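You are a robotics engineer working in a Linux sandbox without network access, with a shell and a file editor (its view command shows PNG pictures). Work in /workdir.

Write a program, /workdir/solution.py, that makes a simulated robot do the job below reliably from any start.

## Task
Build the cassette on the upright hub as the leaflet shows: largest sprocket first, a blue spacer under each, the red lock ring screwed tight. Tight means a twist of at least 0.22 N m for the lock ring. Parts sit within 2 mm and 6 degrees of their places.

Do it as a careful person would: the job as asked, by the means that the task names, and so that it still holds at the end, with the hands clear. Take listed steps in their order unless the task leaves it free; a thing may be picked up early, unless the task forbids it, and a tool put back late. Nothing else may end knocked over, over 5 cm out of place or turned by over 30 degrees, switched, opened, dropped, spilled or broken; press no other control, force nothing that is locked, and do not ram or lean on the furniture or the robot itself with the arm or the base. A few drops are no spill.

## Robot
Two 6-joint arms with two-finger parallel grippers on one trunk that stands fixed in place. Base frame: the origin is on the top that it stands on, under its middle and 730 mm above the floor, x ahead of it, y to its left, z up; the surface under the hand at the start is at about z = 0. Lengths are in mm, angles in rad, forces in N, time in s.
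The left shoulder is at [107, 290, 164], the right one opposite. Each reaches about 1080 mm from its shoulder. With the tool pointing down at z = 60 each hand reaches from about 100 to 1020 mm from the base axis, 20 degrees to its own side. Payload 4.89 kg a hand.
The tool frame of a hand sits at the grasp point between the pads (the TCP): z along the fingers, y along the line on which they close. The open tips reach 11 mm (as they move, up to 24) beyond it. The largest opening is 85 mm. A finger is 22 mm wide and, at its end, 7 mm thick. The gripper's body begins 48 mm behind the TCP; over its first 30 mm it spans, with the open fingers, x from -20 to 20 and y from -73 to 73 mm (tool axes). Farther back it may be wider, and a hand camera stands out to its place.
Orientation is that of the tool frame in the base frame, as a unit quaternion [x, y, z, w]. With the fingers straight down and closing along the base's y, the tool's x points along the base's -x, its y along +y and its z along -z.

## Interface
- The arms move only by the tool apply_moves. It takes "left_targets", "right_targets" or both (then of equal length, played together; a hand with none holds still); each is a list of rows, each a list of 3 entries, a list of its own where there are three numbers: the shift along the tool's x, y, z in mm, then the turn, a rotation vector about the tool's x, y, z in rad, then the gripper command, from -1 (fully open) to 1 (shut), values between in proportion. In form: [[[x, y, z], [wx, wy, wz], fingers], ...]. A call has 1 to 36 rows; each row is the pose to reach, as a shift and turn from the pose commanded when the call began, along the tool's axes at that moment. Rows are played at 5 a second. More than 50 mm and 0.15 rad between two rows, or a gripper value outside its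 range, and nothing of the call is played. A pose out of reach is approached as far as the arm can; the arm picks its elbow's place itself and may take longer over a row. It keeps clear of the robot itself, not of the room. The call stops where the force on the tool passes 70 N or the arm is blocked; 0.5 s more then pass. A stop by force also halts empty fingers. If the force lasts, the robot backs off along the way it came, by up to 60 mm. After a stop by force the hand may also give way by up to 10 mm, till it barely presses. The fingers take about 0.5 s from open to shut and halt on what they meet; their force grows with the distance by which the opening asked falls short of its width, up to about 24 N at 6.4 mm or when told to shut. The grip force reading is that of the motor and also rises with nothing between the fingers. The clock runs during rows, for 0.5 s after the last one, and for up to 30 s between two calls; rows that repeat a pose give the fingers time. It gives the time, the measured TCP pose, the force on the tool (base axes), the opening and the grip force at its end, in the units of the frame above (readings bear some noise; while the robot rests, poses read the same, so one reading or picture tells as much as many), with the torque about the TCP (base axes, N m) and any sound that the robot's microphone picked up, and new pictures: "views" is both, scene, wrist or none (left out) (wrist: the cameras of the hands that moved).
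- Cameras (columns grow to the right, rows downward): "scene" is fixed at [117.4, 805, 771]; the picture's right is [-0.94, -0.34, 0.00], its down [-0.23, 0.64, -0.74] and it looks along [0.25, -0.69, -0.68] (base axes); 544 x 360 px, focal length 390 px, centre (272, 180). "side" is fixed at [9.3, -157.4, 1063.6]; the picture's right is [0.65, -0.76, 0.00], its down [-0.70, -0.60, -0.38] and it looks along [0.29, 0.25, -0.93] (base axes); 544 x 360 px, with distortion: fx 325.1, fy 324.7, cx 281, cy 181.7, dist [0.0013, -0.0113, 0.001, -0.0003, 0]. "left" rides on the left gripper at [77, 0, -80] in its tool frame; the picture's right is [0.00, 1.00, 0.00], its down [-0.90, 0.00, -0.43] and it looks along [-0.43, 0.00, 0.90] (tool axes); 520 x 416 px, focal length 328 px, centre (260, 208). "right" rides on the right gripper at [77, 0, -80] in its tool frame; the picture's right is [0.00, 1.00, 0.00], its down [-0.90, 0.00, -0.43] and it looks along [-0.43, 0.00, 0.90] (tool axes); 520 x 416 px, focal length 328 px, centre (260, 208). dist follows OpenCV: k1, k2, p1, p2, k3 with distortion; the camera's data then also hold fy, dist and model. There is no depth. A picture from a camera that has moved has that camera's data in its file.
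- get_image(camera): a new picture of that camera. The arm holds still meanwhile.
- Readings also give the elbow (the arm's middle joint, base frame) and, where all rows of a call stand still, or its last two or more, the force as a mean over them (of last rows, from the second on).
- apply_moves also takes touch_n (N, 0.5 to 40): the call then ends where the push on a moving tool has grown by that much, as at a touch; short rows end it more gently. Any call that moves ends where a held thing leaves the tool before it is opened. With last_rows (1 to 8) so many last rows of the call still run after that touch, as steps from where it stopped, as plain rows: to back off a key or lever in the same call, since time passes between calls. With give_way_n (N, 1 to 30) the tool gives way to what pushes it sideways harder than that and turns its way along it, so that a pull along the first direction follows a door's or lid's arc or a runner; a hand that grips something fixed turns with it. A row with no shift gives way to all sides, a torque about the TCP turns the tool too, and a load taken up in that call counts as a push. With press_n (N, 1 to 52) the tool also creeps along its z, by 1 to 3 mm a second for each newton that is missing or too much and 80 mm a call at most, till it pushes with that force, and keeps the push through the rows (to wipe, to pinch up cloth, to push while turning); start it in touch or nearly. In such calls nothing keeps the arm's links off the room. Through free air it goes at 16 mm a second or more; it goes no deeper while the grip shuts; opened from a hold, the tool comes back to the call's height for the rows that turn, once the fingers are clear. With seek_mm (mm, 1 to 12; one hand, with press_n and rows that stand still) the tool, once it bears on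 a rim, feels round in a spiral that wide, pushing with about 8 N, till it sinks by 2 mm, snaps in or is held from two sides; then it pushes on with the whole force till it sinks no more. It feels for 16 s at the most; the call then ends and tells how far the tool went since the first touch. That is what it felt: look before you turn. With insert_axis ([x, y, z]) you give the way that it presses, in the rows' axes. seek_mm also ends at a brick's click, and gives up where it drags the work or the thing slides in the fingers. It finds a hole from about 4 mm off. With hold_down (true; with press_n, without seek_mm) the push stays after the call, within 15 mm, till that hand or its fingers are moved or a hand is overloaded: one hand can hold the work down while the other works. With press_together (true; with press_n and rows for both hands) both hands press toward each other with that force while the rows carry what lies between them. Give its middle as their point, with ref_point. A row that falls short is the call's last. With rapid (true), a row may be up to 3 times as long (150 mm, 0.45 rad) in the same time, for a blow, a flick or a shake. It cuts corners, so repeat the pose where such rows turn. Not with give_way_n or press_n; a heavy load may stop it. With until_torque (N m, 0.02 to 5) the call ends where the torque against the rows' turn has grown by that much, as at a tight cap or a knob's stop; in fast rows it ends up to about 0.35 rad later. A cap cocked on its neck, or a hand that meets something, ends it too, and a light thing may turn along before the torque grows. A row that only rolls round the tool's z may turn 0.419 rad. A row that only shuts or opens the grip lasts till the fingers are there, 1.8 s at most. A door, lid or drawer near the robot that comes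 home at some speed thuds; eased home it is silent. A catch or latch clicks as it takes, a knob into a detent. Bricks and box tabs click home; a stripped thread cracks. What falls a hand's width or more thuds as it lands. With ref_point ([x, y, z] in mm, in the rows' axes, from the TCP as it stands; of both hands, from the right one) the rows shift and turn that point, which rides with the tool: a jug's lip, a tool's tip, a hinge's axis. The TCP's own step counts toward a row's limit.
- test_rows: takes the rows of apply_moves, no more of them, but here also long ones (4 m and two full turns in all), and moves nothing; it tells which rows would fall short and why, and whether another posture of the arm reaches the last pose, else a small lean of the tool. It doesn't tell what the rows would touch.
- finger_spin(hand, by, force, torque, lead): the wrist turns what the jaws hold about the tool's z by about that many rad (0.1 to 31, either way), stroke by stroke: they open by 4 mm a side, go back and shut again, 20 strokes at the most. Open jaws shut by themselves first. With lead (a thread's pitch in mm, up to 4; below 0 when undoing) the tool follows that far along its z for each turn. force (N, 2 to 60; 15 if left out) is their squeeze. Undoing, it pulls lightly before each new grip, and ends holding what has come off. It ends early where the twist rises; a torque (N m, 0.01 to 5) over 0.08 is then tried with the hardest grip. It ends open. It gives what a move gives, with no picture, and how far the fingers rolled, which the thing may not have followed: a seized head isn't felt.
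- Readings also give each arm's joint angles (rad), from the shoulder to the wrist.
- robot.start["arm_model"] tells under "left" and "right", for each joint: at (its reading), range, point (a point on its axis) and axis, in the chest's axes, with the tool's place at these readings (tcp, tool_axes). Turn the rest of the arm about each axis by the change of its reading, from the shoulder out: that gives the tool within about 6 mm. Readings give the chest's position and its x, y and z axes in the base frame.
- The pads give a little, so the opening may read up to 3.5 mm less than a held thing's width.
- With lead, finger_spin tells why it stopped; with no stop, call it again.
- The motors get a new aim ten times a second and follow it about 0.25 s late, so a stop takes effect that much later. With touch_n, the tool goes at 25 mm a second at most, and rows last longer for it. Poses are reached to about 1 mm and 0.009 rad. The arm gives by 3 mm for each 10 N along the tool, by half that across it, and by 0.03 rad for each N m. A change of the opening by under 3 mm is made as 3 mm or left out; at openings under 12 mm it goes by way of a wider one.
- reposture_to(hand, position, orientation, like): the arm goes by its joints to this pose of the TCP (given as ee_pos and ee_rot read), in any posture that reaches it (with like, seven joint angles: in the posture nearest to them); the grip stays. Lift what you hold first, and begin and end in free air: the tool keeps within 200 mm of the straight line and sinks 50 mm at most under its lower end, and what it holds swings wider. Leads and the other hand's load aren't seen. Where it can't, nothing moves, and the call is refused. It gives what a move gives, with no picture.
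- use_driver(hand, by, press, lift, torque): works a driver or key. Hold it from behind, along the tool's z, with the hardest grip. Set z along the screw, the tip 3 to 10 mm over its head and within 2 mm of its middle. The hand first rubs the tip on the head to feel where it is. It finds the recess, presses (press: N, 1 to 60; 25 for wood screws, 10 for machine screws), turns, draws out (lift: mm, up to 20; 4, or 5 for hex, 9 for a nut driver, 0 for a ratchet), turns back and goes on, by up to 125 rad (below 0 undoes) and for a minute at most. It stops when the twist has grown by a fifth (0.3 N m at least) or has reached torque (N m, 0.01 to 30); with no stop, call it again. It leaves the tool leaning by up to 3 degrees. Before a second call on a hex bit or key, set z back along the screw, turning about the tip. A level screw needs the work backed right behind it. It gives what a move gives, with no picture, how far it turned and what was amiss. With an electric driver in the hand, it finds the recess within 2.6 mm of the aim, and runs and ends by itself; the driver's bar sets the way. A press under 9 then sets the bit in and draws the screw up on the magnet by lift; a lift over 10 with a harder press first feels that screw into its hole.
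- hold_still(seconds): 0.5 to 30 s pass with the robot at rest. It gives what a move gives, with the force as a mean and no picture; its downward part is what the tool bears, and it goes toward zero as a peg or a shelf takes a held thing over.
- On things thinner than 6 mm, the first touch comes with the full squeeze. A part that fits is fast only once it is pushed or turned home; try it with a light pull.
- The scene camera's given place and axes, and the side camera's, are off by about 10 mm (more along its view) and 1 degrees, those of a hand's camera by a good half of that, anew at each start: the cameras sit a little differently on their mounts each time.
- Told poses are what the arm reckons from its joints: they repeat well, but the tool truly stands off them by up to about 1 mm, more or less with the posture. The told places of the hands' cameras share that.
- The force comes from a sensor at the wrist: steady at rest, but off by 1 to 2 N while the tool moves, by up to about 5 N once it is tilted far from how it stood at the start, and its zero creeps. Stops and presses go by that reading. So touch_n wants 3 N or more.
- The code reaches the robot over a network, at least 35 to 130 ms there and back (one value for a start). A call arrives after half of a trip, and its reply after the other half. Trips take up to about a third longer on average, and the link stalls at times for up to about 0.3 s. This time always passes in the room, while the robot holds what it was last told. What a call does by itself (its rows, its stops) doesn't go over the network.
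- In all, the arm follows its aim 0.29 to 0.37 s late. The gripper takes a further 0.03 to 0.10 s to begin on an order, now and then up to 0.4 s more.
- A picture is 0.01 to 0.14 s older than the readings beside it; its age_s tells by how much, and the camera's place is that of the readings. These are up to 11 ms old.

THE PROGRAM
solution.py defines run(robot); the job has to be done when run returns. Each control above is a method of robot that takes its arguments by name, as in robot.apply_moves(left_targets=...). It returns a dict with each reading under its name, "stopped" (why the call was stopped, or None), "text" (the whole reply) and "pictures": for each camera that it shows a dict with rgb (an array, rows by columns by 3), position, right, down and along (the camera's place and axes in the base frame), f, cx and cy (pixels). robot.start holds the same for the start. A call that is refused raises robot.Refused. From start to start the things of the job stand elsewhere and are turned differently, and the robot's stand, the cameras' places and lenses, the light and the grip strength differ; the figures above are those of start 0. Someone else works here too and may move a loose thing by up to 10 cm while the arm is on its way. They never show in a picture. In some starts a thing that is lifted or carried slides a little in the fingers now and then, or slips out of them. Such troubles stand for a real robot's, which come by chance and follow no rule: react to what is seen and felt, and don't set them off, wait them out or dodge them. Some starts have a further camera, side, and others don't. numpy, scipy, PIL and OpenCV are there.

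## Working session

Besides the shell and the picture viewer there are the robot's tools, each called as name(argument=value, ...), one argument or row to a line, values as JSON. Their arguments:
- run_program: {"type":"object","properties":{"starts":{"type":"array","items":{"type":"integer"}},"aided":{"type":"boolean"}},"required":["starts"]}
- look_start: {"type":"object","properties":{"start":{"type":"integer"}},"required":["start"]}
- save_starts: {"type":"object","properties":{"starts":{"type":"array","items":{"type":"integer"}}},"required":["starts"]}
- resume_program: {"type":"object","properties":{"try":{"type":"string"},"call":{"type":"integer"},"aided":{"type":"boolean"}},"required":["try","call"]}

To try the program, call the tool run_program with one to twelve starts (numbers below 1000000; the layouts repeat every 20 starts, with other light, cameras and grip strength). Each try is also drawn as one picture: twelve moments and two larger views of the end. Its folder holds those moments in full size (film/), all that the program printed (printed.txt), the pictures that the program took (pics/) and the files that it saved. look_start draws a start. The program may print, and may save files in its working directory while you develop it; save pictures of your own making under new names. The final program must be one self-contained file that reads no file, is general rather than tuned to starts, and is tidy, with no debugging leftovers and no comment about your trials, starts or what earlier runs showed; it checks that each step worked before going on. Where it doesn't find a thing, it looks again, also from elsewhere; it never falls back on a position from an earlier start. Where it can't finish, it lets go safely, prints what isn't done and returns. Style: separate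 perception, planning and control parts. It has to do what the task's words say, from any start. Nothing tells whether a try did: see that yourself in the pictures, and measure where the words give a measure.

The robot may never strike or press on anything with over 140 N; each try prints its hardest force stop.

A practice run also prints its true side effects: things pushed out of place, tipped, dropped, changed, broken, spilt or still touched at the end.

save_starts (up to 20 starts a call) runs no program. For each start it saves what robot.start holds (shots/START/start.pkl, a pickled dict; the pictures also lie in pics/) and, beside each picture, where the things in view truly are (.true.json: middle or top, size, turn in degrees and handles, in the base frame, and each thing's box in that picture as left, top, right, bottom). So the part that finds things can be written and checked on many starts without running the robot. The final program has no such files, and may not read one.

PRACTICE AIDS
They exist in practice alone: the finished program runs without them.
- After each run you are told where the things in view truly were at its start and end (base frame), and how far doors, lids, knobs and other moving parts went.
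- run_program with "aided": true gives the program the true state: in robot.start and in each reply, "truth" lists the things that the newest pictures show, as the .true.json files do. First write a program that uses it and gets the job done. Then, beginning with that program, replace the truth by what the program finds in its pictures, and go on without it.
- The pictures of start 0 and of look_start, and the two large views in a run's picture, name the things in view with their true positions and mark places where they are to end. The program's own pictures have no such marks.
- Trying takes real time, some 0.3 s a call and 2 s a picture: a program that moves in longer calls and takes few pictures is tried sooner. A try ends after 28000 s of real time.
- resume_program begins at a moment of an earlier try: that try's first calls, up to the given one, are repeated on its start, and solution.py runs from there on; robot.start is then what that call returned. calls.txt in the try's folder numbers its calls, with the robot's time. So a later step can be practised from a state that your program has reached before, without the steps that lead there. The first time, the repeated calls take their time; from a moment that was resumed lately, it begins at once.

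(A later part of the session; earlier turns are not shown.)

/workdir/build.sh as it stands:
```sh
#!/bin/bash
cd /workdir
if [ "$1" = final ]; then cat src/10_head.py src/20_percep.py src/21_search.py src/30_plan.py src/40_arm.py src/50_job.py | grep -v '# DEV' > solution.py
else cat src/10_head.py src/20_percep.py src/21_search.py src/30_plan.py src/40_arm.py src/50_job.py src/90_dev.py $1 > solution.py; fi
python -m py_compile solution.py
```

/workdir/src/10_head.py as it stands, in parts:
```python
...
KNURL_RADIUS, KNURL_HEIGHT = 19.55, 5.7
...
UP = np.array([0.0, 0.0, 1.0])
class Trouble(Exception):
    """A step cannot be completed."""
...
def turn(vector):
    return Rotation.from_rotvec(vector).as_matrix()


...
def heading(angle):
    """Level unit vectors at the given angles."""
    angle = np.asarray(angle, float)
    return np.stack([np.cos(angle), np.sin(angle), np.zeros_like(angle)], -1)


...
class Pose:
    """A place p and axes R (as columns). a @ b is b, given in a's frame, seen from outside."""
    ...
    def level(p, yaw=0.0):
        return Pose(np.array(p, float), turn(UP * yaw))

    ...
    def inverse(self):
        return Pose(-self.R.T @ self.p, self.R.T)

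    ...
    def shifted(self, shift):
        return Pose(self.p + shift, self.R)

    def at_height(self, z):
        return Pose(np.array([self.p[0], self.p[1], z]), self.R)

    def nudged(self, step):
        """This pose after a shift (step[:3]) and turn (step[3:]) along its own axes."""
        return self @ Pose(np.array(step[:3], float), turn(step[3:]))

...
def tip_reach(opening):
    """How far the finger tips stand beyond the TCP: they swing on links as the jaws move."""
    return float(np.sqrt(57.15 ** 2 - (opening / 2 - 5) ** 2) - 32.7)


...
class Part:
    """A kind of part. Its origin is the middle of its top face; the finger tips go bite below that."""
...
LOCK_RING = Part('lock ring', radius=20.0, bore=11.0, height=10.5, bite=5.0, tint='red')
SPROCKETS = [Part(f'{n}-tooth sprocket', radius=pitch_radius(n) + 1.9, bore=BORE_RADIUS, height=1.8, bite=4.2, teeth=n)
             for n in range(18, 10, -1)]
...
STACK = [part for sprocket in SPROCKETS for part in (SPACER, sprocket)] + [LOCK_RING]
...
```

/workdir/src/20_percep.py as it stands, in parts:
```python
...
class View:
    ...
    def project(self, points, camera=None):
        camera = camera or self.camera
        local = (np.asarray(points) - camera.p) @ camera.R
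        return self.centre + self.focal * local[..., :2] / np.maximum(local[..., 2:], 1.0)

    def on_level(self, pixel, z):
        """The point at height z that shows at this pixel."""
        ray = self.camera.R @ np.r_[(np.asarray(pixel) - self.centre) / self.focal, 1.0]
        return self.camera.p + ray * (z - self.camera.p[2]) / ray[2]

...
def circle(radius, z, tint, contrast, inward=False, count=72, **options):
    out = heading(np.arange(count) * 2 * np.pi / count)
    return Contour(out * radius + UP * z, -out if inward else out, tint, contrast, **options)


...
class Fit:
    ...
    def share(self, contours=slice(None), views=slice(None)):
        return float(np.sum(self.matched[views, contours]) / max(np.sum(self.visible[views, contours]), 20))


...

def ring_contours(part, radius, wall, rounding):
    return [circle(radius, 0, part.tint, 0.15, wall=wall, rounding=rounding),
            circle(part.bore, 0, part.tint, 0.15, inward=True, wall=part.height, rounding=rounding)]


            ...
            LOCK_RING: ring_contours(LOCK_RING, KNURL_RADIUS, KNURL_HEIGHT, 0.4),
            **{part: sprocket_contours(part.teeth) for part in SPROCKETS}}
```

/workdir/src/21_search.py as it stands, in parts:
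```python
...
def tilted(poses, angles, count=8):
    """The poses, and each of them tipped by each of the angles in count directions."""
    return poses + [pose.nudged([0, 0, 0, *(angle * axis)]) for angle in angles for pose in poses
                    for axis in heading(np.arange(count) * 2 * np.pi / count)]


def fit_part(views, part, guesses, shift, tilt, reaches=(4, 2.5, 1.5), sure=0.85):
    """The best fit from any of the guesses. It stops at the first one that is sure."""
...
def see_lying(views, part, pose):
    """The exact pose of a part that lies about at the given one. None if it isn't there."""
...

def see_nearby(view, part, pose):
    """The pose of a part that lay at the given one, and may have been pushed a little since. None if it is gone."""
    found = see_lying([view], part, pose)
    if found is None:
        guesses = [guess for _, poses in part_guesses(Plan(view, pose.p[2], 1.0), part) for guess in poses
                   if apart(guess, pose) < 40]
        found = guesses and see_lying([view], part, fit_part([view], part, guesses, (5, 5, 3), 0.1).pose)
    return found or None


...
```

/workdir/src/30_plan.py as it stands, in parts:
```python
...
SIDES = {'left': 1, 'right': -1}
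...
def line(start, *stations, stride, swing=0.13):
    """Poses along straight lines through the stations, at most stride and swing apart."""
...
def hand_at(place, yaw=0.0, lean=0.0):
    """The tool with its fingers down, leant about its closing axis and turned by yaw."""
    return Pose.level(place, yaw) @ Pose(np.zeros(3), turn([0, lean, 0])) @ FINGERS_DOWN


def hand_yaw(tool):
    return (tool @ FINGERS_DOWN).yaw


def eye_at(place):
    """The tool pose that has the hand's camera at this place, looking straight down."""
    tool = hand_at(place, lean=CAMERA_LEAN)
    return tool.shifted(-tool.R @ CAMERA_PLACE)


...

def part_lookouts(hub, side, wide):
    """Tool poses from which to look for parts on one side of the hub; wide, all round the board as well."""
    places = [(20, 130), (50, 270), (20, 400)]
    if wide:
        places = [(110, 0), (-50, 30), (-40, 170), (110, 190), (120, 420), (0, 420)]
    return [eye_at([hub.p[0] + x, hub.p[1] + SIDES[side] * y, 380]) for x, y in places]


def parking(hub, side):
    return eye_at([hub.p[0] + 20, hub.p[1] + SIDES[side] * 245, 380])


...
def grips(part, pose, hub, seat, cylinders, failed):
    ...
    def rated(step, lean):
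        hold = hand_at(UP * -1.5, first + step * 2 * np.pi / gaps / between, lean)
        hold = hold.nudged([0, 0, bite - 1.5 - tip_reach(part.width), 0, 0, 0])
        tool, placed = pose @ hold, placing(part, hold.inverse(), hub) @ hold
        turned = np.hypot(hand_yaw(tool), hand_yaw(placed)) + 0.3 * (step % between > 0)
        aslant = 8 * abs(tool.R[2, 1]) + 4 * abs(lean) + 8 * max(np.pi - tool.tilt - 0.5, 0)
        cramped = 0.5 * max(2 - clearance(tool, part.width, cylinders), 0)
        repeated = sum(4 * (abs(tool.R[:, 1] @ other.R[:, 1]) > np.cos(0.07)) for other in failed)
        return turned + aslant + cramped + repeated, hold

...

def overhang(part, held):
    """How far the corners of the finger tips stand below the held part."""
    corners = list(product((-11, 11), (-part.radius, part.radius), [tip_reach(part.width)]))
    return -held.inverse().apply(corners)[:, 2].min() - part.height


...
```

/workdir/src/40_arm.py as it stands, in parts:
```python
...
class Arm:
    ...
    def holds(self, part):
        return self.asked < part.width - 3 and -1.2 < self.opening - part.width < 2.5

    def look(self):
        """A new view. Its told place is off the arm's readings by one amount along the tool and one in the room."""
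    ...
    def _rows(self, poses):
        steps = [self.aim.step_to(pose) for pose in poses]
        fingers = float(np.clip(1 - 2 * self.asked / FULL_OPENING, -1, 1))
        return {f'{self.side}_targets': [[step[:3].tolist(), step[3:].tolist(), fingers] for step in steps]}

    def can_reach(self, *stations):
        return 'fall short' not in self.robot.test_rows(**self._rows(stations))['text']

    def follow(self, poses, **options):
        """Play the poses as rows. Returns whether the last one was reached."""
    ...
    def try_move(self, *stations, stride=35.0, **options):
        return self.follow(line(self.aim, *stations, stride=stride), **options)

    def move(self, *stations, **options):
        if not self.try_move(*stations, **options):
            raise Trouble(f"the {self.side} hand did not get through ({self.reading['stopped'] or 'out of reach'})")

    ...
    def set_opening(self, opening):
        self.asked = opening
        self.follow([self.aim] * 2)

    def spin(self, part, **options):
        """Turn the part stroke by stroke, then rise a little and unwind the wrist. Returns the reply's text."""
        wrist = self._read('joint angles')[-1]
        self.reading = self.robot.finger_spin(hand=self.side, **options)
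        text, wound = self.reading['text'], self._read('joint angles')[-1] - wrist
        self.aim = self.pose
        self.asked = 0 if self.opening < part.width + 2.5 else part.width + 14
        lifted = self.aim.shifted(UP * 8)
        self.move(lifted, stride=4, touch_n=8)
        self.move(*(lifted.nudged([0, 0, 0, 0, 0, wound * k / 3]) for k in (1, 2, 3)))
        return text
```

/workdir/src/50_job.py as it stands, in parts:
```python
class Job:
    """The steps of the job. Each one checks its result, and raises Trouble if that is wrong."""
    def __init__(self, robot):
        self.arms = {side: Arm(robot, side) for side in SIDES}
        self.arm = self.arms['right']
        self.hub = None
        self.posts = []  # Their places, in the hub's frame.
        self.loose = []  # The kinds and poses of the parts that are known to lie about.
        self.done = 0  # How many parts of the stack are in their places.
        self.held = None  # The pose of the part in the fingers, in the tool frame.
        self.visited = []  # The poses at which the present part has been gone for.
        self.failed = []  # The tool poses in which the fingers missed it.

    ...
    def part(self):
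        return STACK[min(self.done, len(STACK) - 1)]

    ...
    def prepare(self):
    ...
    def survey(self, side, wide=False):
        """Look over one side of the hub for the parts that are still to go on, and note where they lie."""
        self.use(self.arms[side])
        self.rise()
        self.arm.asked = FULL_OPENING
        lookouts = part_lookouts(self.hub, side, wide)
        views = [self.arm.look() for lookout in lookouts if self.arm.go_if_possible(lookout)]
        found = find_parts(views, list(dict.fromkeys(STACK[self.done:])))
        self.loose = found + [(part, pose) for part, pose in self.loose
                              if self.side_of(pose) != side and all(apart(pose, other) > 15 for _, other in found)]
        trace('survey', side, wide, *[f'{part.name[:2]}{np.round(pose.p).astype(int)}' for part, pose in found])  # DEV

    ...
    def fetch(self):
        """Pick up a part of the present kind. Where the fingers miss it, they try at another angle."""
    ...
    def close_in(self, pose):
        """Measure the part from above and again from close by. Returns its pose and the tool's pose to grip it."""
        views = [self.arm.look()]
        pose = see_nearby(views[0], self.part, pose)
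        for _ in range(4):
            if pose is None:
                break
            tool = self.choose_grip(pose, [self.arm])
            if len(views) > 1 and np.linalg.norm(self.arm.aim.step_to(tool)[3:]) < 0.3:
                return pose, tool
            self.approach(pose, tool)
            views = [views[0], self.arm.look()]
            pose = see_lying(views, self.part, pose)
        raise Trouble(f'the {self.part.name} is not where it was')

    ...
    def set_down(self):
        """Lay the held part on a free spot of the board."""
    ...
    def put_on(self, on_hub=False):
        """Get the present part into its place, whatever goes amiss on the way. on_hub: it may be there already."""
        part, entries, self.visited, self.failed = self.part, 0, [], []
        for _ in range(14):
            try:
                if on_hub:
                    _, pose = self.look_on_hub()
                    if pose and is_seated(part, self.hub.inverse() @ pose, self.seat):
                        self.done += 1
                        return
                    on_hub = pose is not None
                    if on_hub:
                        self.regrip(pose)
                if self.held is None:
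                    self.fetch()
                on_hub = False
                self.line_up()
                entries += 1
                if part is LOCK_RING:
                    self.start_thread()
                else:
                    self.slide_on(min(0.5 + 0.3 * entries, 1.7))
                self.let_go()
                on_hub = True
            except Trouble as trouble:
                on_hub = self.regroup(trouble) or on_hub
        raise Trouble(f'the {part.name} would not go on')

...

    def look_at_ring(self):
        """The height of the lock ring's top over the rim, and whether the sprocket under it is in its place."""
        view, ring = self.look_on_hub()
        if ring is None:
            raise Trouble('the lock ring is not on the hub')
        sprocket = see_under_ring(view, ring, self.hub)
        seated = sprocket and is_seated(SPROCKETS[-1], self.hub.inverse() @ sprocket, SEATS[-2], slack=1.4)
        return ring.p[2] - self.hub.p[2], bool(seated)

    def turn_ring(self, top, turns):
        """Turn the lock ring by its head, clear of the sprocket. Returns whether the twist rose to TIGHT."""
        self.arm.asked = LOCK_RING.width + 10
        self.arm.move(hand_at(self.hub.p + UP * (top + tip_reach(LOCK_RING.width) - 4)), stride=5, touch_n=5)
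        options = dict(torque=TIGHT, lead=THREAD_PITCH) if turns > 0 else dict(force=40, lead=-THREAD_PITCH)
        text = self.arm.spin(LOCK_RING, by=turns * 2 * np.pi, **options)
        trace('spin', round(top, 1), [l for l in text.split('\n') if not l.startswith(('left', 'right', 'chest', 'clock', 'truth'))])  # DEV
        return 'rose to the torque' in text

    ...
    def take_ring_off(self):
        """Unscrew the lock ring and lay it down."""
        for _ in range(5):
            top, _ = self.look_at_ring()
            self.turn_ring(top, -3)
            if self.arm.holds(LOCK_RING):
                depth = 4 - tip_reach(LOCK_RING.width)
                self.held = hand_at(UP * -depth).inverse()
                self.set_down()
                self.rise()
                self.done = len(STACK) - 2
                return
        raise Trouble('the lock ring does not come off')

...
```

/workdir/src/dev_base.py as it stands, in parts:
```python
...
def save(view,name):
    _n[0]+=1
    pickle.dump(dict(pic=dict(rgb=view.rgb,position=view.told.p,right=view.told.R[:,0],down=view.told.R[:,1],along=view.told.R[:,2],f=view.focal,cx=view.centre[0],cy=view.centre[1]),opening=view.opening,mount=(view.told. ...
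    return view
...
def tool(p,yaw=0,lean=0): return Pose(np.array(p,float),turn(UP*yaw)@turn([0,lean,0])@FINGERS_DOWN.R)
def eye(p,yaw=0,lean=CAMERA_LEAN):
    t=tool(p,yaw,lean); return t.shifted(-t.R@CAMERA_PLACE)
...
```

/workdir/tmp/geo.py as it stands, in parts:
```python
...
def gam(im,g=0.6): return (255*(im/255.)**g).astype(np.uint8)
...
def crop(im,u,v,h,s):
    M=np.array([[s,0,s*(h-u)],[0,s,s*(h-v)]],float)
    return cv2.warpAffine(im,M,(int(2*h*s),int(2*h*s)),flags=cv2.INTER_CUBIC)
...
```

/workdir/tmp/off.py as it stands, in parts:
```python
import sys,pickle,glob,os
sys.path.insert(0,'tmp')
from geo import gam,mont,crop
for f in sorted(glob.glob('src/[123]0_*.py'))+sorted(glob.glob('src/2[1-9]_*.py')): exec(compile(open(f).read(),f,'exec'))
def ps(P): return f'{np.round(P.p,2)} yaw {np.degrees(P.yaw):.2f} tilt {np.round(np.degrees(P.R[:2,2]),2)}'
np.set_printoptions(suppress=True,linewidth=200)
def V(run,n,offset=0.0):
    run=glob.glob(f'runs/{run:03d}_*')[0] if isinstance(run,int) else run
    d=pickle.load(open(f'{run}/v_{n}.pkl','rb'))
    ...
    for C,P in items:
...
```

```bash
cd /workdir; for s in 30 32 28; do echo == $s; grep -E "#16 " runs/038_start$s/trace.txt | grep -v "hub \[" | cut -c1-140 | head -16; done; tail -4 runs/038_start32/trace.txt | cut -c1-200
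```

```text
== 30
[1036 #16 v134] survey left False lo[317 465  23]
[1048 #16 v136] pick lock ring [318.0, 465.1, 20.8] y0.0 t[0.0, 0.0] hand 45 0.0
[1053 #16 v136] grip 39.6 bite 5.4 [-0.2 -0.4  1.4] [-0.1  0.4  0.2]
[1058 #16 v136] DROP lock ring [371. 193. 196.] 49.6
[1061 #16 v137] TROUBLE the lock ring is not in the fingers as it was
[1075 #16 v142] survey left False lo[364 218  22]
[1087 #16 v144] pick lock ring [364.0, 217.2, 20.8] y0.0 t[0.0, 0.0] hand 0 0.0
[1092 #16 v144] grip 39.6 bite 5.5 [ 0.3 -0.7  0.9] [-0.5 -0.2  0.3]
[1096 #16 v144] DROP lock ring [377. 151. 196.] 50.4
[1099 #16 v145] TROUBLE the lock ring is not in the fingers as it was
[1114 #16 v150] survey left False lo[375 220  20]
[1126 #16 v152] TROUBLE the lock ring is not where it was
[1140 #16 v156] survey left False lo[375 220  19]
[1148 #16 v159] survey right False
[1164 #16 v165] survey left True lo[375 220  19]
[1180 #16 v171] survey right True lo[375 218  19]
== 32
[1073 #16 v143] survey left False lo[362 432  22]
[1083 #16 v145] pick lock ring [362.5, 432.3, 20.7] y0.0 t[0.0, 0.0] hand 0 0.0
[1089 #16 v145] grip 40.0 bite 4.0 [-0.2  0.3  0.3] [-0.2  0.3 -1.3]
[1094 #16 v145] DROP lock ring [387. 120. 197.] 49.6
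[1097 #16 v146] TROUBLE the lock ring is not in the fingers as it was
[1111 #16 v151] survey left False lo[436 156  17]
[1123 #16 v153] TROUBLE the lock ring is not where it was
[1136 #16 v157] survey left False lo[435 157  20]
[1159 #16 v160] TROUBLE the lock ring is not where it was
[1172 #16 v164] survey left False lo[435 156  17]
[1179 #16 v167] survey right False
[1195 #16 v173] survey left True lo[435 157  19]
[1210 #16 v179] survey right True lo[435 156  19]
[1230 #16 v181] TROUBLE the lock ring is not where it was
[1243 #16 v185] survey left False lo[436 157  18]
[1250 #16 v188] survey right False
== 28
[870 #16 v121] survey left False lo[440 430  20]
[880 #16 v123] pick lock ring [441.1, 429.0, 20.9] y-0.0 t[0.0, 0.0] hand 0 0.0
[885 #16 v123] grip 39.5 bite 4.9 [ 0.1 -0.5  0.5] [-1.   0.8 -0.3]
[891 #16 v123] DROP lock ring [441. 101. 197.] 49.7
[893 #16 v124] TROUBLE the lock ring is not in the fingers as it was
[907 #16 v129] survey left False lo[442 136  26]
[939 #16 v132] pick lock ring [441.5, 134.8, 25.0] y-0.3 t[10.2, 16.5] hand -120 0.35
[944 #16 v132] grip 39.3 bite 5.0 [0.2 0.1 0.1] [ 0.5  0.5 -0.1]
[950 #16 v132] DROP lock ring [443.  63. 196.] 49.7
[953 #16 v133] TROUBLE the lock ring is not in the fingers as it was
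[967 #16 v138] survey left False lo[518  54  12]
[979 #16 v140] TROUBLE the lock ring is not where it was
[992 #16 v144] survey left False lo[517  57  17]
[1004 #16 v146] pick lock ring [516.7, 55.3, 16.6] y1.1 t[0.0, 0.0] hand -45 0.0
[1006 #16 v146] stop left [516.5, 55.2, 41.8] y-44.6 t[0.1, 0.1] [ 0.  -0.5  0. ] stopped in row 7 (left hand): the force on the tool change
[1009 #16 v146] grip 36.4 bite -2.7 [ 0.  -0.6 -0.1] [ 0.1 -0.3 -7.8]
[1266 #16 v194] survey left True lo[434 157  20]
[1282 #16 v200] survey right True lo[435 157  17]
[1300 #16 v202] TROUBLE the lock ring is not where it was
[1309 #16 v202] stop left [393.7, 170.9, 205.0] y167.6 t[-13.1, 5.4] [ 0.5  0.5 -0.1] None
```

```bash
cd /workdir && cat > tmp/r38.py <<'E'
trace=lambda *a:None
exec(open('tmp/off.py').read())
from PIL import Image
rows=[]
for s,ns,p in ((30,(151,152),(375,220,18)),(32,(152,153),(435,157,18)),(28,(139,140,145,146),(517,55,14))):
    for n in ns:
        v=V(f'runs/038_start{s}',n); u,w=v.project(np.array(p,float)); rows.append(gam(crop(v.rgb,int(u),int(w),75,2),.75)); print(s,n,np.round(v.tool.p),round(np.degrees(hand_yaw(v.tool))))
Image.fromarray(np.vstack([np.hstack(rows[:4]),np.hstack(rows[4:])])).save('tmp/o.png')
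E
OMP_NUM_THREADS=1 python tmp/r38.py
```

```text
30 151 [374. 241. 195.] 0
30 152 [355. 228.  51.] -15
32 152 [430. 153. 195.] -30
32 153 [421. 162.  51.] -15
28 139 [508.  57. 194.] -45
28 140 [501.  68.  48.] -38
28 145 [509.  77. 194.] -60
28 146 [508.  60.  53.] -45
```

View /workdir/tmp/o.png

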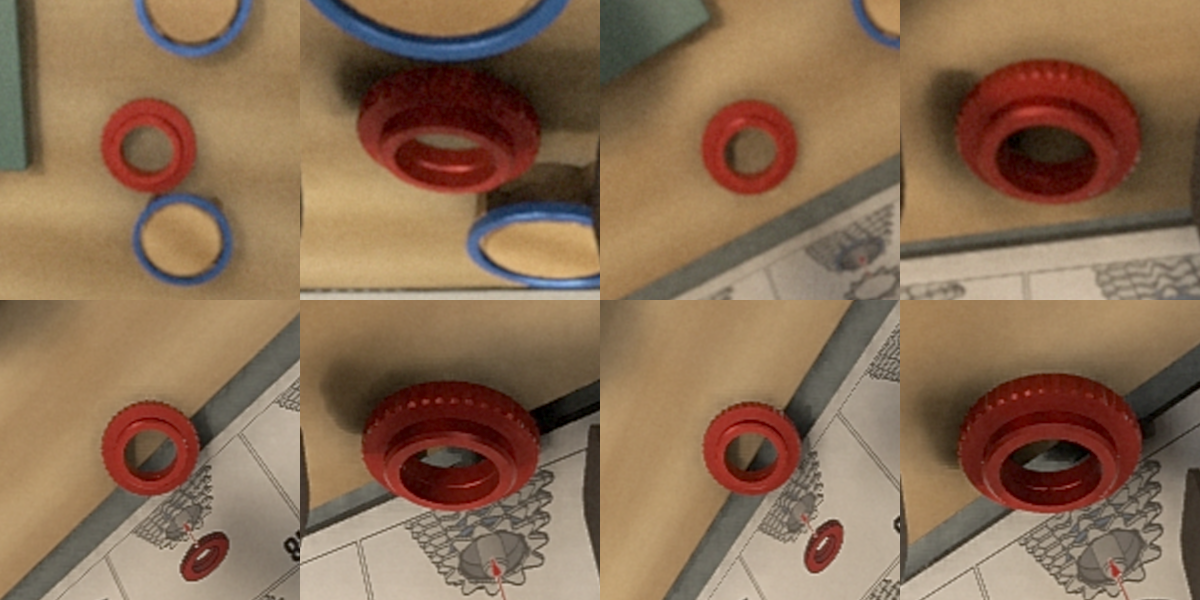

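```bash
cd /workdir && for s in 30 31 32 33 34 28; do echo == $s; grep -vE "#16 " runs/038_start$s/trace.txt | python -c "
import sys,re
on=False
for l in sys.stdin:
    if 'DROP' in l: on=True
    if 'PLACED' in l: on=False
    if on and re.search(r'pick|grip|stop|not where|no 1',l):
        l=re.sub(r'-tooth sprocket| y-?[\d.]+|^\[\d+ ','',l.strip())
        if ' grip ' in l: print('   ',l.split('grip')[1][:15])
        elif 'pick' in l: print(l[:90],end='')
        else: print('  !',l[:80])
"; done
```

```text
== 30
#0 v27] pick spacer [219.5, 324.9, 26.3] t[0.0, 0.0] hand 0 0.4     40.7 bite 8.7 
#1 v43] pick 18 [417.2, -68.8, 22.8] t[-0.4, -15.1] hand 78 0.27     76.9 bite 4.4 
#2 v59] pick spacer [269.5, 184.2, 14.5] t[0.0, 0.0] hand 0 0.0     40.7 bite 2.7 
#3 v75] pick 17 [257.4, -73.3, 14.6] t[0.0, 0.0] hand -5 0.0  ! #3 v75] stop right [256.5, -72.2, 27.7] t[0.0, 0.0] [-0.6 -1.1  4.9] stopped in 
     72.8 bite 1.9 
  ! #4 v106] TROUBLE the spacer is not where it was
#4 v112] pick spacer [315.8, 325.1, 25.3] t[0.0, 0.0] hand 8 0.0     40.5 bite 5.2 
#5 v128] pick 16 [403.0, -197.3, 18.6] t[-6.8, -6.5] hand 57 0.16     68.7 bite 3.3 
== 31
#0 v27] pick spacer [220.1, 234.6, 25.8] t[0.0, 0.0] hand 0 0.0     40.8 bite 4.3 
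#1 v43] pick 18 [426.4, -15.9, 23.6] t[4.9, 14.5] hand 74 0.27     76.8 bite 4.4 
#2 v59] pick spacer [311.2, 222.6, 25.9] t[-8.1, -35.0] hand -105 0.46     40.4 bite 6.8 
#3 v76] pick 17 [309.1, -15.4, 27.7] t[0.0, 0.0] hand 80 0.0     72.8 bite 4.0 
#4 v92] pick spacer [315.5, 235.7, 25.3] t[0.0, 0.0] hand 0 0.0     40.8 bite 5.2 
#5 v108] pick 16 [390.0, 20.1, 23.3] t[13.5, -9.2] hand -2 0.29     68.8 bite 2.8 
  ! #5 v108] stop right [415.2, 2.0, 186.9] t[13.2, -9.4] [-0.4  0.3 -0.3] stopped i
  ! #5 v108] TROUBLE the right hand did not get through (stopped in row 8 (right han
#5 v116] pick 16 [403.0, 12.3, 22.2] t[14.1, -4.6] hand -33 0.48     68.8 bite 5.6 
== 32
#0 v27] pick spacer [218.6, 324.6, 26.2] t[0.0, 0.0] hand 0 0.4     40.9 bite 9.8 
#1 v52] pick 18 [404.6, 18.5, 22.4] t[13.9, -0.1] hand 86 0.24  ! #1 v52] stop right [408.2, 18.7, 34.0] t[13.7, -0.1] [0.  0.2 1.8] stopped in ro
     70.7 bite -0.2
  ! #1 v57] TROUBLE the 18 is not where it was
#1 v72] pick 18 [406.7, 18.6, 22.2] t[13.4, -0.1] hand 72 0.24  ! #1 v72] stop right [409.3, 19.3, 34.0] t[13.1, -0.4] [-0.4  0.1  1.8] stopped in
     74.1 bite -0.7
#1 v76] pick 18 [407.3, 18.7, 21.7] t[13.3, -0.8] hand 146 0.24     76.9 bite 2.0 
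#2 v89] pick spacer [314.5, 414.5, 25.7] t[0.0, 0.0] hand 0 0.0     40.9 bite 4.1 
#3 v105] pick 17 [184.7, -100.7, 19.3] t[-5.7, 8.2] hand -61 0.17     72.8 bite 5.1 
#4 v121] pick spacer [282.6, 176.0, 21.5] t[-12.2, 20.4] hand -60 0.21     40.3 bite 6.5 
#5 v137] pick 16 [366.7, -153.3, 21.5] t[-14.2, -1.9] hand 8 0.25     68.8 bite 4.6 
== 33
#0 v27] pick spacer [220.0, 324.8, 26.4] t[0.0, 0.0] hand 0 0.4     40.9 bite 7.4 
#1 v43] pick 18 [429.9, -80.9, 20.3] t[3.5, -11.4] hand -72 0.21     76.9 bite 4.0 
#2 v56] pick spacer [220.5, 234.8, 25.6] t[0.0, 0.0] hand 0 0.0     40.9 bite 3.8 
  ! #3 v85] TROUBLE no 17 is to be seen
#3 v100] pick 17 [204.3, -149.9, 24.5] t[-15.0, -8.9] hand 25 0.09     72.9 bite 6.0 
#4 v113] pick spacer [315.4, 324.7, 25.6] t[0.0, 0.0] hand 0 0.0     40.9 bite 3.1 
#5 v144] pick 16 [396.3, 32.2, 23.0] t[17.0, -0.7] hand 14 0.3  ! #5 v144] stop right [403.0, 34.1, 39.1] t[16.9, -1.7] [ 1.  -1.3  3.3] stopped i
     65.3 bite 1.8 
#5 v146] pick 16 [395.0, 40.2, 24.2] t[16.2, -0.1] hand 0 0.69     68.6 bite 9.1 
== 34
#0 v27] pick spacer [219.9, 325.1, 26.9] t[0.0, 0.0] hand 0 0.4     40.9 bite 8.7 
#1 v52] pick 18 [402.4, 55.8, 22.9] t[14.2, 0.0] hand 179 0.25     76.8 bite 4.6 
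#2 v65] pick spacer [262.3, 198.0, 14.6] t[0.0, 0.0] hand 0 0.0  ! #2 v65] stop left [263.2, 197.6, 33.6] t[-0.2, 0.3] [-0.5  0.2  1.1] stopped in 
     40.9 bite 2.6 
#3 v81] pick 17 [231.1, -114.5, 21.3] t[5.3, 13.1] hand 60 0.25     72.8 bite 4.3 
#4 v100] pick spacer [300.3, 258.6, 24.5] t[-6.2, 29.2] hand -54 0.36     40.9 bite 6.9 
#5 v116] pick 16 [398.4, -181.7, 21.1] t[-5.8, -12.0] hand 63 0.23     68.8 bite 4.4 
== 28
#0 v27] pick spacer [270.7, 275.3, 24.9] t[0.0, 0.0] hand 0 0.0     40.8 bite 4.7 
#1 v52] pick 18 [461.5, -64.7, 22.9] t[-2.8, 15.1] hand 97 0.27     76.7 bite 3.9 
#2 v65] pick spacer [320.5, 141.0, 13.2] t[0.0, 0.0] hand -15 0.0  ! #2 v65] stop left [320.2, 141.5, 33.4] t[0.3, -0.0] [-0.3 -0.3  0.5] stopped in 
  ! #2 v65] stop left [320.1, 141.6, 34.2] t[0.2, -0.0] [-0.9  0.3  2.6] stopped in 
     40.3 bite 1.3 
#3 v81] pick 17 [367.9, -51.5, 26.4] t[0.0, 0.0] hand 80 0.0     72.8 bite 5.4 
#4 v97] pick spacer [365.1, 274.9, 25.1] t[0.0, 0.0] hand 0 0.0     40.8 bite 4.1 
#5 v115] pick 16 [449.5, -149.4, 22.1] t[-5.2, 14.2] hand -67 0.27     68.9 bite 4.0 
```

```bash
cd /workdir && python - <<'E'
p='src/10_head.py'; s=open(p).read()
s=s.replace("""SPROCKETS = [Part(""","""UPTURNED_RING = Part('upturned lock ring', radius=20.0, bore=11.0, height=10.5, bite=10.0, tint='red')
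SPROCKETS = [Part(""")
open(p,'w').write(s)
p='src/20_percep.py'; s=open(p).read()
s=s.replace("""def ring_contours(part, radius, wall, rounding):
    return [circle(radius, 0, part.tint, 0.15, wall=wall, rounding=rounding),""","""def ring_contours(part, radius, wall, rounding, level=0.0):
    return [circle(radius, level, part.tint, 0.15, wall=wall, rounding=rounding),""")
s=s.replace("""            **{part: sprocket_contours""","""            UPTURNED_RING: ring_contours(UPTURNED_RING, KNURL_RADIUS, KNURL_HEIGHT, 0.4, KNURL_HEIGHT - LOCK_RING.height),
            **{part: sprocket_contours""")
open(p,'w').write(s)
E
cat > tmp/up.py <<'E'
trace=lambda *a:None
exec(open('tmp/off.py').read())
import re
def cmp(views,pose):
    out=[]
    for part,rise in ((LOCK_RING,0),(UPTURNED_RING,4.8)):
        g=[Pose(views[-1].on_level(views[-1].project(pose.p),pose.p[2]+dz),pose.R).shifted(UP*rise) for dz in (0,-4,4)]
        f=fit_part(views,part,g+tilted(g[:1],(0.3,))[1:],(5,5,3),.1,(8,5,2.5,1.5),sure=1)
        out.append(f'{f.share():.2f} z{f.pose.p[2]:.1f} t{f.pose.tilt:.2f}')
    return ' / '.join(out)
cases=[]
for run in sorted(glob.glob('runs/03[578]_*')):
    for l in open(run+'/trace.txt'):
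        m=re.match(r'\[\d+ #16 v(\d+)\] pick lock ring (\[.*?\]) y.*? t(\[.*?\])',l)
        if m:
            t=np.radians(eval(m[3])); ax=np.array([-t[1],t[0],0]); n=np.linalg.norm(ax)
            cases.append((run,int(m[1]),Pose(np.array(eval(m[2])),turn(ax/max(n,1e-9)*np.arcsin(min(n,1))))))
cases+=[('runs/038_start30',152,Pose.level([375,220,20])),('runs/038_start32',153,Pose.level([436,156,17])),('runs/038_start28',140,Pose.level([518,54,12]))]
for run,n,pose in cases:
    a,b=V(run,n-1),V(run,n)
    print(run[5:],n,'|',cmp([a],pose),'|',cmp([a,b],pose))
E
OMP_NUM_THREADS=1 python tmp/up.py
```

```text
035_start20 116 | 0.96 z18.4 t0.01 / 0.60 z23.7 t0.14 | 0.95 z22.0 t0.01 / 0.58 z25.7 t0.14
035_start25 160 | 0.98 z16.1 t0.83 / 0.61 z20.0 t0.84 | 0.98 z17.0 t0.83 / 0.55 z13.7 t0.97
037_start104 107 | 0.99 z21.0 t0.04 / 0.85 z25.9 t0.08 | 0.96 z21.8 t0.00 / 0.72 z24.9 t0.13
037_start127 99 | 0.97 z19.8 t0.03 / 0.86 z23.7 t0.11 | 0.93 z19.9 t0.03 / 0.68 z21.9 t0.18
037_start146 99 | 0.99 z12.6 t0.52 / 0.82 z16.0 t0.40 | 0.96 z14.6 t0.53 / 0.64 z19.4 t0.42
037_start41 107 | 1.00 z22.2 t0.01 / 0.84 z24.5 t0.14 | 0.98 z20.6 t0.01 / 0.66 z23.0 t0.16
037_start41 119 | 1.00 z21.0 t0.01 / 0.79 z25.0 t0.21 | 0.98 z21.7 t0.00 / 0.65 z23.9 t0.15
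037_start50015 107 | 0.98 z12.3 t0.49 / 0.79 z14.8 t0.38 | 0.94 z13.8 t0.50 / 0.64 z18.2 t0.38
037_start83 99 | 0.96 z18.6 t0.05 / 0.85 z23.0 t0.12 | 0.90 z19.0 t0.04 / 0.67 z25.6 t0.03
037_start83 111 | 1.00 z19.2 t0.05 / 0.86 z24.1 t0.08 | 0.94 z19.8 t0.03 / 0.66 z21.8 t0.17
038_start28 123 | 0.99 z21.7 t0.01 / 0.85 z24.9 t0.09 | 0.99 z20.6 t0.01 / 0.67 z23.0 t0.16
038_start28 132 | 0.99 z25.1 t0.33 / 0.61 z29.3 t0.22 | 0.87 z25.0 t0.34 / 0.49 z29.6 t0.06
038_start28 146 | 0.82 z12.8 t0.25 / 0.95 z20.7 t0.02 | 0.63 z16.4 t0.01 / 0.92 z21.3 t0.01
038_start30 136 | 0.99 z20.0 t0.04 / 0.86 z22.3 t0.12 | 0.90 z20.5 t0.02 / 0.75 z25.9 t0.01
038_start30 144 | 0.99 z19.4 t0.05 / 0.83 z22.5 t0.13 | 0.94 z20.2 t0.04 / 0.67 z26.5 t0.04
038_start31 124 | 1.00 z21.7 t0.01 / 0.81 z26.3 t0.08 | 1.00 z21.6 t0.00 / 0.67 z24.1 t0.15
038_start31 132 | 0.96 z23.7 t0.61 / 0.97 z27.1 t0.65 | 0.83 z25.6 t0.33 / 0.72 z27.4 t0.49
038_start31 140 | 0.84 z17.8 t0.22 / 0.81 z21.4 t0.43 | 0.72 z19.7 t0.17 / 0.87 z21.5 t0.01
038_start32 145 | 0.96 z17.0 t0.06 / 0.86 z20.8 t0.11 | 0.97 z20.2 t0.02 / 0.69 z22.7 t0.17
038_start33 151 | 0.98 z20.6 t0.03 / 0.82 z25.1 t0.11 | 0.98 z21.4 t0.00 / 0.70 z24.3 t0.14
038_start33 159 | 0.97 z19.5 t0.04 / 0.84 z23.1 t0.13 | 0.97 z21.4 t0.00 / 0.70 z24.2 t0.14
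038_start33 167 | 0.98 z20.4 t0.04 / 0.85 z24.6 t0.10 | 0.97 z20.2 t0.02 / 0.68 z23.2 t0.16
038_start34 124 | 0.99 z20.0 t0.03 / 0.84 z24.0 t0.11 | 0.97 z20.7 t0.02 / 0.68 z23.3 t0.16
038_start34 132 | 0.98 z19.2 t0.04 / 0.86 z25.1 t0.07 | 0.97 z21.3 t0.01 / 0.69 z24.1 t0.15
038_start34 140 | 0.99 z19.6 t0.05 / 0.88 z24.9 t0.07 | 0.97 z20.9 t0.02 / 0.67 z23.7 t0.16
038_start30 152 | 0.76 z15.6 t0.28 / 0.97 z21.1 t0.05 | 0.61 z16.4 t0.06 / 0.91 z21.7 t0.02
038_start32 153 | 0.98 z12.7 t0.57 / 0.97 z20.2 t0.06 | 0.59 z15.6 t0.01 / 0.90 z21.0 t0.01
038_start28 140 | 0.80 z12.7 t0.29 / 0.95 z19.8 t0.01 | 0.58 z16.8 t0.03 / 0.90 z21.6 t0.01
```

```bash
cd /workdir && python - <<'E'
p='src/21_search.py'; s=open(p).read()
s=s.replace('''def see_nearby(view, part, pose):''','''def see_side_up(views, pose):
    """Whether the lock ring, which lies about at the given pose, is upturned, and its pose that way up."""
    places = [views[-1].on_level(views[-1].project(pose.p), pose.p[2] + rise) for rise in (0, -5, 5)]
    guesses = [Pose(place, axes) for place in places for axes in (pose.R, np.eye(3))] + tilted([pose], (0.3,))[1:]
    upright, upturned = (fit_part(views, part, guesses, (5, 5, 3), 0.1, (8, 5, 2.5, 1.5), sure=1)
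                         for part in (LOCK_RING, UPTURNED_RING))
    trace('side up', round(upright.share(), 2), round(upturned.share(), 2))  # DEV
    return (True, upturned.pose) if upturned.share() > upright.share() else (False, upright.pose)


def see_nearby(view, part, pose):''')
open(p,'w').write(s)

p='src/30_plan.py'; s=open(p).read()
s=s.replace('''def eye_at(place):''','''def by_the_front(start, stations):
    """The stations, with one more before each that is so far round that the short way could overwind the wrist."""
    for station in stations:
        turned = hand_yaw(station) - hand_yaw(start)
        if abs(turned) > 2.5:
            yield Pose((start.p + station.p) / 2, turn(UP * turned / 2) @ start.R)
        yield station
        start = station


def eye_at(place):''')
s=s.replace('''def part_lookouts(hub, side, wide):
    """Tool poses from which to look for parts on one side of the hub; wide, all round the board as well."""
    places = [(20, 130), (50, 270), (20, 400)]
    if wide:
        places = [(110, 0), (-50, 30), (-40, 170), (110, 190), (120, 420), (0, 420)]
    return [eye_at([hub.p[0] + x, hub.p[1] + SIDES[side] * y, 380]) for x, y in places]
''','''def part_lookouts(hub, side, wide, attempt):
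    """Tool poses from which to look for parts on one side of the hub; wide, all round the board as well.

    Each further attempt looks from somewhere a little different.
    """
    places = [(20, 130), (50, 270), (20, 400)]
    if wide:
        places = [(110, 0), (-50, 30), (-40, 170), (110, 190), (120, 420), (0, 420)]
    middle = hub.p + min(10 * attempt, 30) * heading(2.4 * attempt)
    return [eye_at([middle[0] + x, middle[1] + SIDES[side] * y, 380]) for x, y in places]
''')
s=s.replace('''        turned = np.hypot(hand_yaw(tool), hand_yaw(placed)) + 0.3 * (step % between > 0)
''','''        yaws = np.abs([hand_yaw(tool), hand_yaw(placed)])
        turned = np.hypot(*yaws) + 100 * (yaws.max() > 3) + 0.3 * (step % between > 0)
''')
s=s.replace('''def overhang(part, held):''','''def ring_hold(yaw=0.0):
    """The tool's pose in the lock ring's frame, with the fingers round its head and clear of what is under that."""
    return hand_at(UP * (tip_reach(LOCK_RING.width) - 4.3), yaw)


def handover(hub, side, held):
    """The tool poses in which one hand holds the upturned ring out level, and the other can take it from opposite."""
    ring = Pose.level([hub.p[0] + 60, hub.p[1], 330], SIDES[side] * np.pi / 2) @ Pose(np.zeros(3), turn([0, np.pi / 2, 0]))
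    giving = ring @ Pose.level([0, 0, 0], -hand_yaw(held.inverse())) @ held.inverse()
    return giving, ring @ Pose(UP * -LOCK_RING.height, turn([np.pi, 0, 0])) @ ring_hold(-SIDES[side] * np.pi / 2)


def overhang(part, held):''')
open(p,'w').write(s)

p='src/40_arm.py'; s=open(p).read()
s=s.replace("self.robot.test_rows(**self._rows(stations))","self.robot.test_rows(**self._rows(by_the_front(self.aim, stations)))")
s=s.replace("self.follow(line(self.aim, *stations, stride=stride), **options)","self.follow(line(self.aim, *by_the_front(self.aim, stations), stride=stride), **options)")
s=s.replace("self.move(*(lifted.nudged([0, 0, 0, 0, 0, wound * k / 3]) for k in (1, 2, 3)))","self.follow([lifted.nudged([0, 0, 0, 0, 0, wound * k / 3]) for k in (1, 2, 3)])")
open(p,'w').write(s)

p='src/50_job.py'; s=open(p).read()
s=s.replace('''        self.visited = []  #''','''        self.upturned = False  # Whether the lock ring, as the hand takes it, has its threaded end up.
        self.attempt = 0  # How many attempts at the present part have gone before.
        self.visited = []  #''')
s=s.replace("        return STACK[min(self.done, len(STACK) - 1)]","        return UPTURNED_RING if self.upturned else STACK[min(self.done, len(STACK) - 1)]")
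s=s.replace("part_lookouts(self.hub, side, wide)","part_lookouts(self.hub, side, wide, self.attempt)")
s=s.replace("        for _ in range(14):\n","        for self.attempt in range(14):\n")
s=s.replace('''        pose = see_nearby(views[0], self.part, pose)
        for _ in range(4):
            if pose is None:
                break
''','''        pose = see_nearby(views[0], self.part, pose)
        for _ in range(4):
            if pose and self.part in (LOCK_RING, UPTURNED_RING):
                self.upturned, pose = see_side_up(views, pose)
            pose = pose and see_lying(views, self.part, pose)
            if pose is None:
                break
''')
s=s.replace('''            views = [views[0], self.arm.look()]
            pose = see_lying(views, self.part, pose)
''','''            views = [views[0], self.arm.look()]
''')
s=s.replace('''        self.held = None
        self.arm.set_opening(self.part.width + 10)''','''        self.held, self.upturned = None, False
        self.arm.set_opening(self.part.width + 10)''')
s=s.replace('''                    self.fetch()
                on_hub = False
''','''                    self.fetch()
                if self.upturned:
                    self.turn_over()
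                on_hub = False
''')
s=s.replace('''    def look_at_ring(self):''','''    def turn_over(self):
        """Pass the upturned lock ring to the other hand, which takes it from the opposite side."""
        giver, taker = sorted(self.arms.values(), key=lambda arm: arm is not self.arm)
        giving, taking = handover(self.hub, giver.side, self.held)
        taker.asked = LOCK_RING.width + 14
        try:
            taker.move(taking.nudged([0, 0, -130, 0, 0, 0]))
            giver.move(giver.aim.at_height(giving.p[2]), giving)
            taker.move(taking.nudged([0, 0, -30, 0, 0, 0]), stride=15)
            taker.move(taking, stride=4, touch_n=6)
            taker.set_opening(LOCK_RING.width - 7)
            trace('taken', taker.opening, taker.force, giver.force)  # DEV
            if not taker.holds(LOCK_RING):
                raise Trouble('the other hand missed the lock ring')
            giver, taker = taker, giver
            self.arm, self.hub = giver, self.hub.at_height(giver.rim_height)
            self.held, self.upturned = ring_hold().inverse(), False
        finally:
            taker.set_opening(LOCK_RING.width + 14)
            taker.move(taker.aim.nudged([0, 0, -130, 0, 0, 0]), parking(self.hub, taker.side), stride=20)
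        self.arm.move(hand_at(self.arm.aim.p))

    def look_at_ring(self):''')
s=s.replace("self.arm.move(hand_at(self.hub.p + UP * (top + tip_reach(LOCK_RING.width) - 4)), stride=5, touch_n=5)","self.arm.move(Pose.level(self.hub.p + UP * top) @ ring_hold(), stride=5, touch_n=5)")
s=s.replace('''                depth = 4 - tip_reach(LOCK_RING.width)
                self.held = hand_at(UP * -depth).inverse()
''','''                self.held = ring_hold().inverse()
''')
open(p,'w').write(s)
E
cat > src/dev14.py <<'E'
def _build(self):
    global ring_hold
    self.prepare(); self.done=len(STACK)-1
    self.fetch(); keep_hold=ring_hold
    for a in self.arms.values():
        g,t=handover(self.hub,self.arm.side,self.held)
        trace('reach',a.side,a.can_reach(a.aim.at_height(330),g) if a is self.arm else a.can_reach(t.nudged([0,0,-130,0,0,0]),t))
    ring_hold=lambda yaw=0.0: hand_at(UP*(tip_reach(40)-10),yaw)
    self.turn_over(); ring_hold=keep_hold; self.upturned=True
    self.arm.look(); self.set_down(); self.rise(); self.loose=[]
    def stop(self): raise KeyError
    Job.start_thread=stop
    try: self.put_on()
    except KeyError: trace('RING OK')
Job.build=_build
E
./build.sh src/dev14.py; grep -n "tip_reach(LOCK_RING" src/50_job.py
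```

```text
(no output)
```

run_program(
  starts=[30],
)

```text
start 30: the program ran to its end; ended at 163 s after 92 calls; force stops 0; side effects: none; picture: runs/039_start30/film.png
truly, at the start (base frame, mm): cassette spacer middle [220.0, 235.0, 26.0], turned -90.0 degrees; eighteen tooth sprocket middle [417.0, -40.0, 25.0], turned -90.0 degrees; cassette spacer middle [220.0, 325.0, 26.0], turned -90.0 degrees; seventeen tooth sprocket middle [213.0, -145.0, 25.0], turned -73.0 degrees; cassette spacer middle [220.0, 415.0, 26.0], turned -90.0 degrees; sixteen tooth sprocket middle [417.0, -250.0, 25.0], turned -56.0 degrees; cassette spacer middle [315.0, 235.0, 26.0], turned -90.0 degrees; fifteen tooth sprocket middle [315.0, -145.0, 25.0], turned -39.0 degrees; cassette spacer middle [315.0, 325.0, 26.0], turned -90.0 degrees; fourteen tooth sprocket middle [417.0, -145.0, 25.0], turned -22.0 degrees; cassette spacer middle [315.0, 415.0, 26.0], turned -90.0 degrees; thirteen tooth sprocket middle [213.0, -40.0, 25.0], turned -5.0 degrees; cassette spacer middle [410.0, 235.0, 26.0], turned -90.0 degrees; twelve tooth sprocket middle [315.0, -250.0, 25.0], turned 12.0 degrees; cassette spacer middle [410.0, 325.0, 26.0], turned -90.0 degrees; eleven tooth sprocket middle [315.0, -40.0, 25.0], turned 29.0 degrees
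truly, at the end (base frame, mm): cassette spacer middle [220.0, 235.0, 26.0], turned -90.0 degrees; eighteen tooth sprocket middle [417.0, -40.0, 25.0], turned -90.0 degrees; cassette spacer middle [220.0, 325.0, 26.0], turned -90.0 degrees; seventeen tooth sprocket middle [213.0, -145.0, 25.0], turned -73.0 degrees; cassette spacer middle [220.0, 415.0, 26.0], turned -90.0 degrees; sixteen tooth sprocket middle [417.0, -250.0, 25.0], turned -56.0 degrees; cassette spacer middle [315.0, 235.0, 26.0], turned -90.0 degrees; fifteen tooth sprocket middle [315.0, -145.0, 25.0], turned -39.0 degrees; cassette spacer middle [315.0, 325.0, 26.0], turned -90.0 degrees; fourteen tooth sprocket middle [417.0, -145.0, 25.0], turned -22.0 degrees; cassette spacer middle [315.0, 415.0, 26.0], turned -90.0 degrees; thirteen tooth sprocket middle [213.0, -40.0, 25.0], turned -5.0 degrees; cassette spacer middle [410.0, 235.0, 26.0], turned -90.0 degrees; twelve tooth sprocket middle [315.0, -250.0, 25.0], turned 12.0 degrees; cassette spacer middle [410.0, 325.0, 26.0], turned -90.0 degrees; eleven tooth sprocket middle [315.0, -40.0, 25.0], turned 29.0 degrees
Not done (the right hand did not get through (stopped in row 10 (right hand): the arm was blocked (forearm on something outside); the commanded pose is now the measured one)): not on the hub: lock ring; the lock ring is not known to be tight.
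```

```bash
cd /workdir && tail -n +9 runs/039_start30/trace.txt | cut -c1-220; tail -12 runs/039_start30/calls.txt | tr '\n' ';'
```

```text
[97 #16 v18] side up 1.0 0.84
[105 #16 v19] side up 0.98 0.65
[105 #16 v19] pick lock ring [318.1, 465.3, 20.5] y-0.1 t[0.0, 0.0] hand 45 0.0
[111 #16 v19] grip 39.6 bite 4.4 [ 0.5 -0.2  0.3] [-0.1 -0.2 -0.7]
[113 #16 v19] reach left True
[113 #16 v19] reach right True
[131 #16 v19] taken 39.6 [-0.9  2.5 -2.1] [-1.7 -0.7 -5.3]
[140 #16 v19] stop right [392.6, 69.5, 331.3] y-126.7 t[46.1, -34.0] [-0.6  5.6 -1.9] stopped in row 10 (right hand): the arm was blocked (forearm on something outside); the commanded pose is now the measured one
[152 #16 v19] stop right [215.1, 94.9, 37.3] y-9.5 t[0.1, -0.1] [-0.7  0.   0.6] stopped in row 21 (right hand): the force on the tool changed by as much as was asked; the commanded pose now lies on the row's line, as fa
81 130.6 s apply_moves;82 132.0 s apply_moves;83 137.1 s apply_moves;84 139.7 s apply_moves;85 144.8 s apply_moves;86 152.2 s apply_moves;87 153.6 s apply_moves;88 155.0 s apply_moves;89 156.2 s apply_moves;90 157.5 s apply_moves;91 160.1 s apply_moves;92 162.7 s apply_moves;
```

View /workdir/runs/039_start30/film.png

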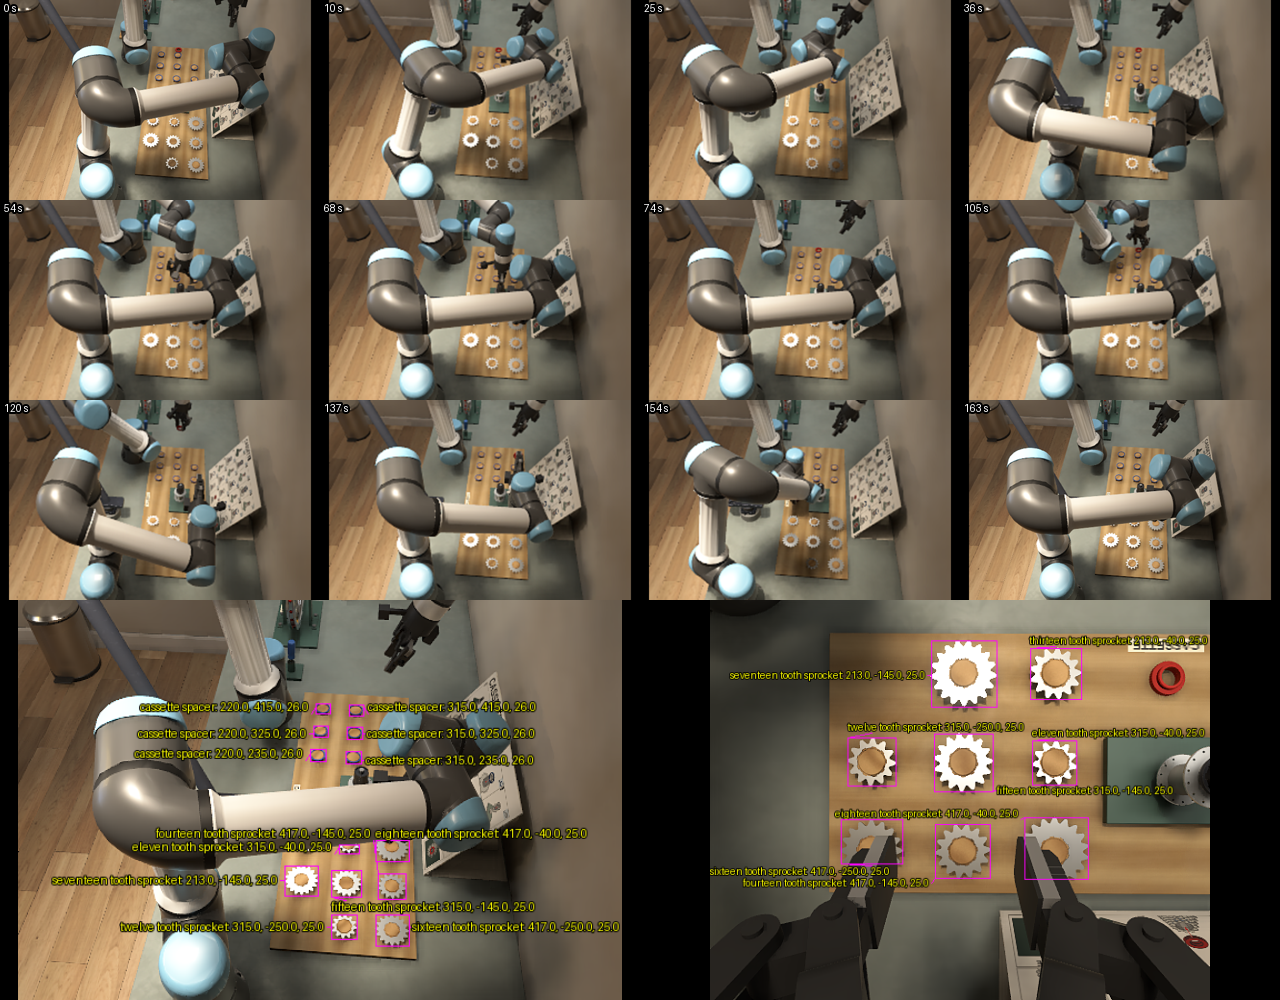

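```bash
cd /workdir && sed -i 's/ring_hold(-SIDES\[side\] \* np.pi \/ 2)/ring_hold(SIDES[side] * np.pi \/ 2)/; s/hub.p\[0\] + 60, hub.p\[1\], 330/hub.p[0] + 35, hub.p[1], 330/' src/30_plan.py && cat > tmp/h.py <<'E'
trace=lambda *a:None
exec(open('tmp/off.py').read())
for side in SIDES:
    g,t=handover(Pose.level([335,95,133]),side,ring_hold(.7).inverse())
    for q in (g,t): print(side,np.round(q.p),'x',np.round(q.R[:,0],2),'z',np.round(q.R[:,2],2),round(np.degrees(hand_yaw(q))))
E
python tmp/h.py; ./build.sh src/dev14.py
```

```text
left [370. 113. 330.] x [ 0. -0.  1.] z [-0. -1. -0.] 90
left [370.  66. 330.] x [-1.  0.  0.] z [0. 1. 0.] 0
right [370.  77. 330.] x [-0.  0.  1.] z [-0.  1. -0.] -90
right [370. 124. 330.] x [-1. -0.  0.] z [ 0. -1.  0.] 0
```

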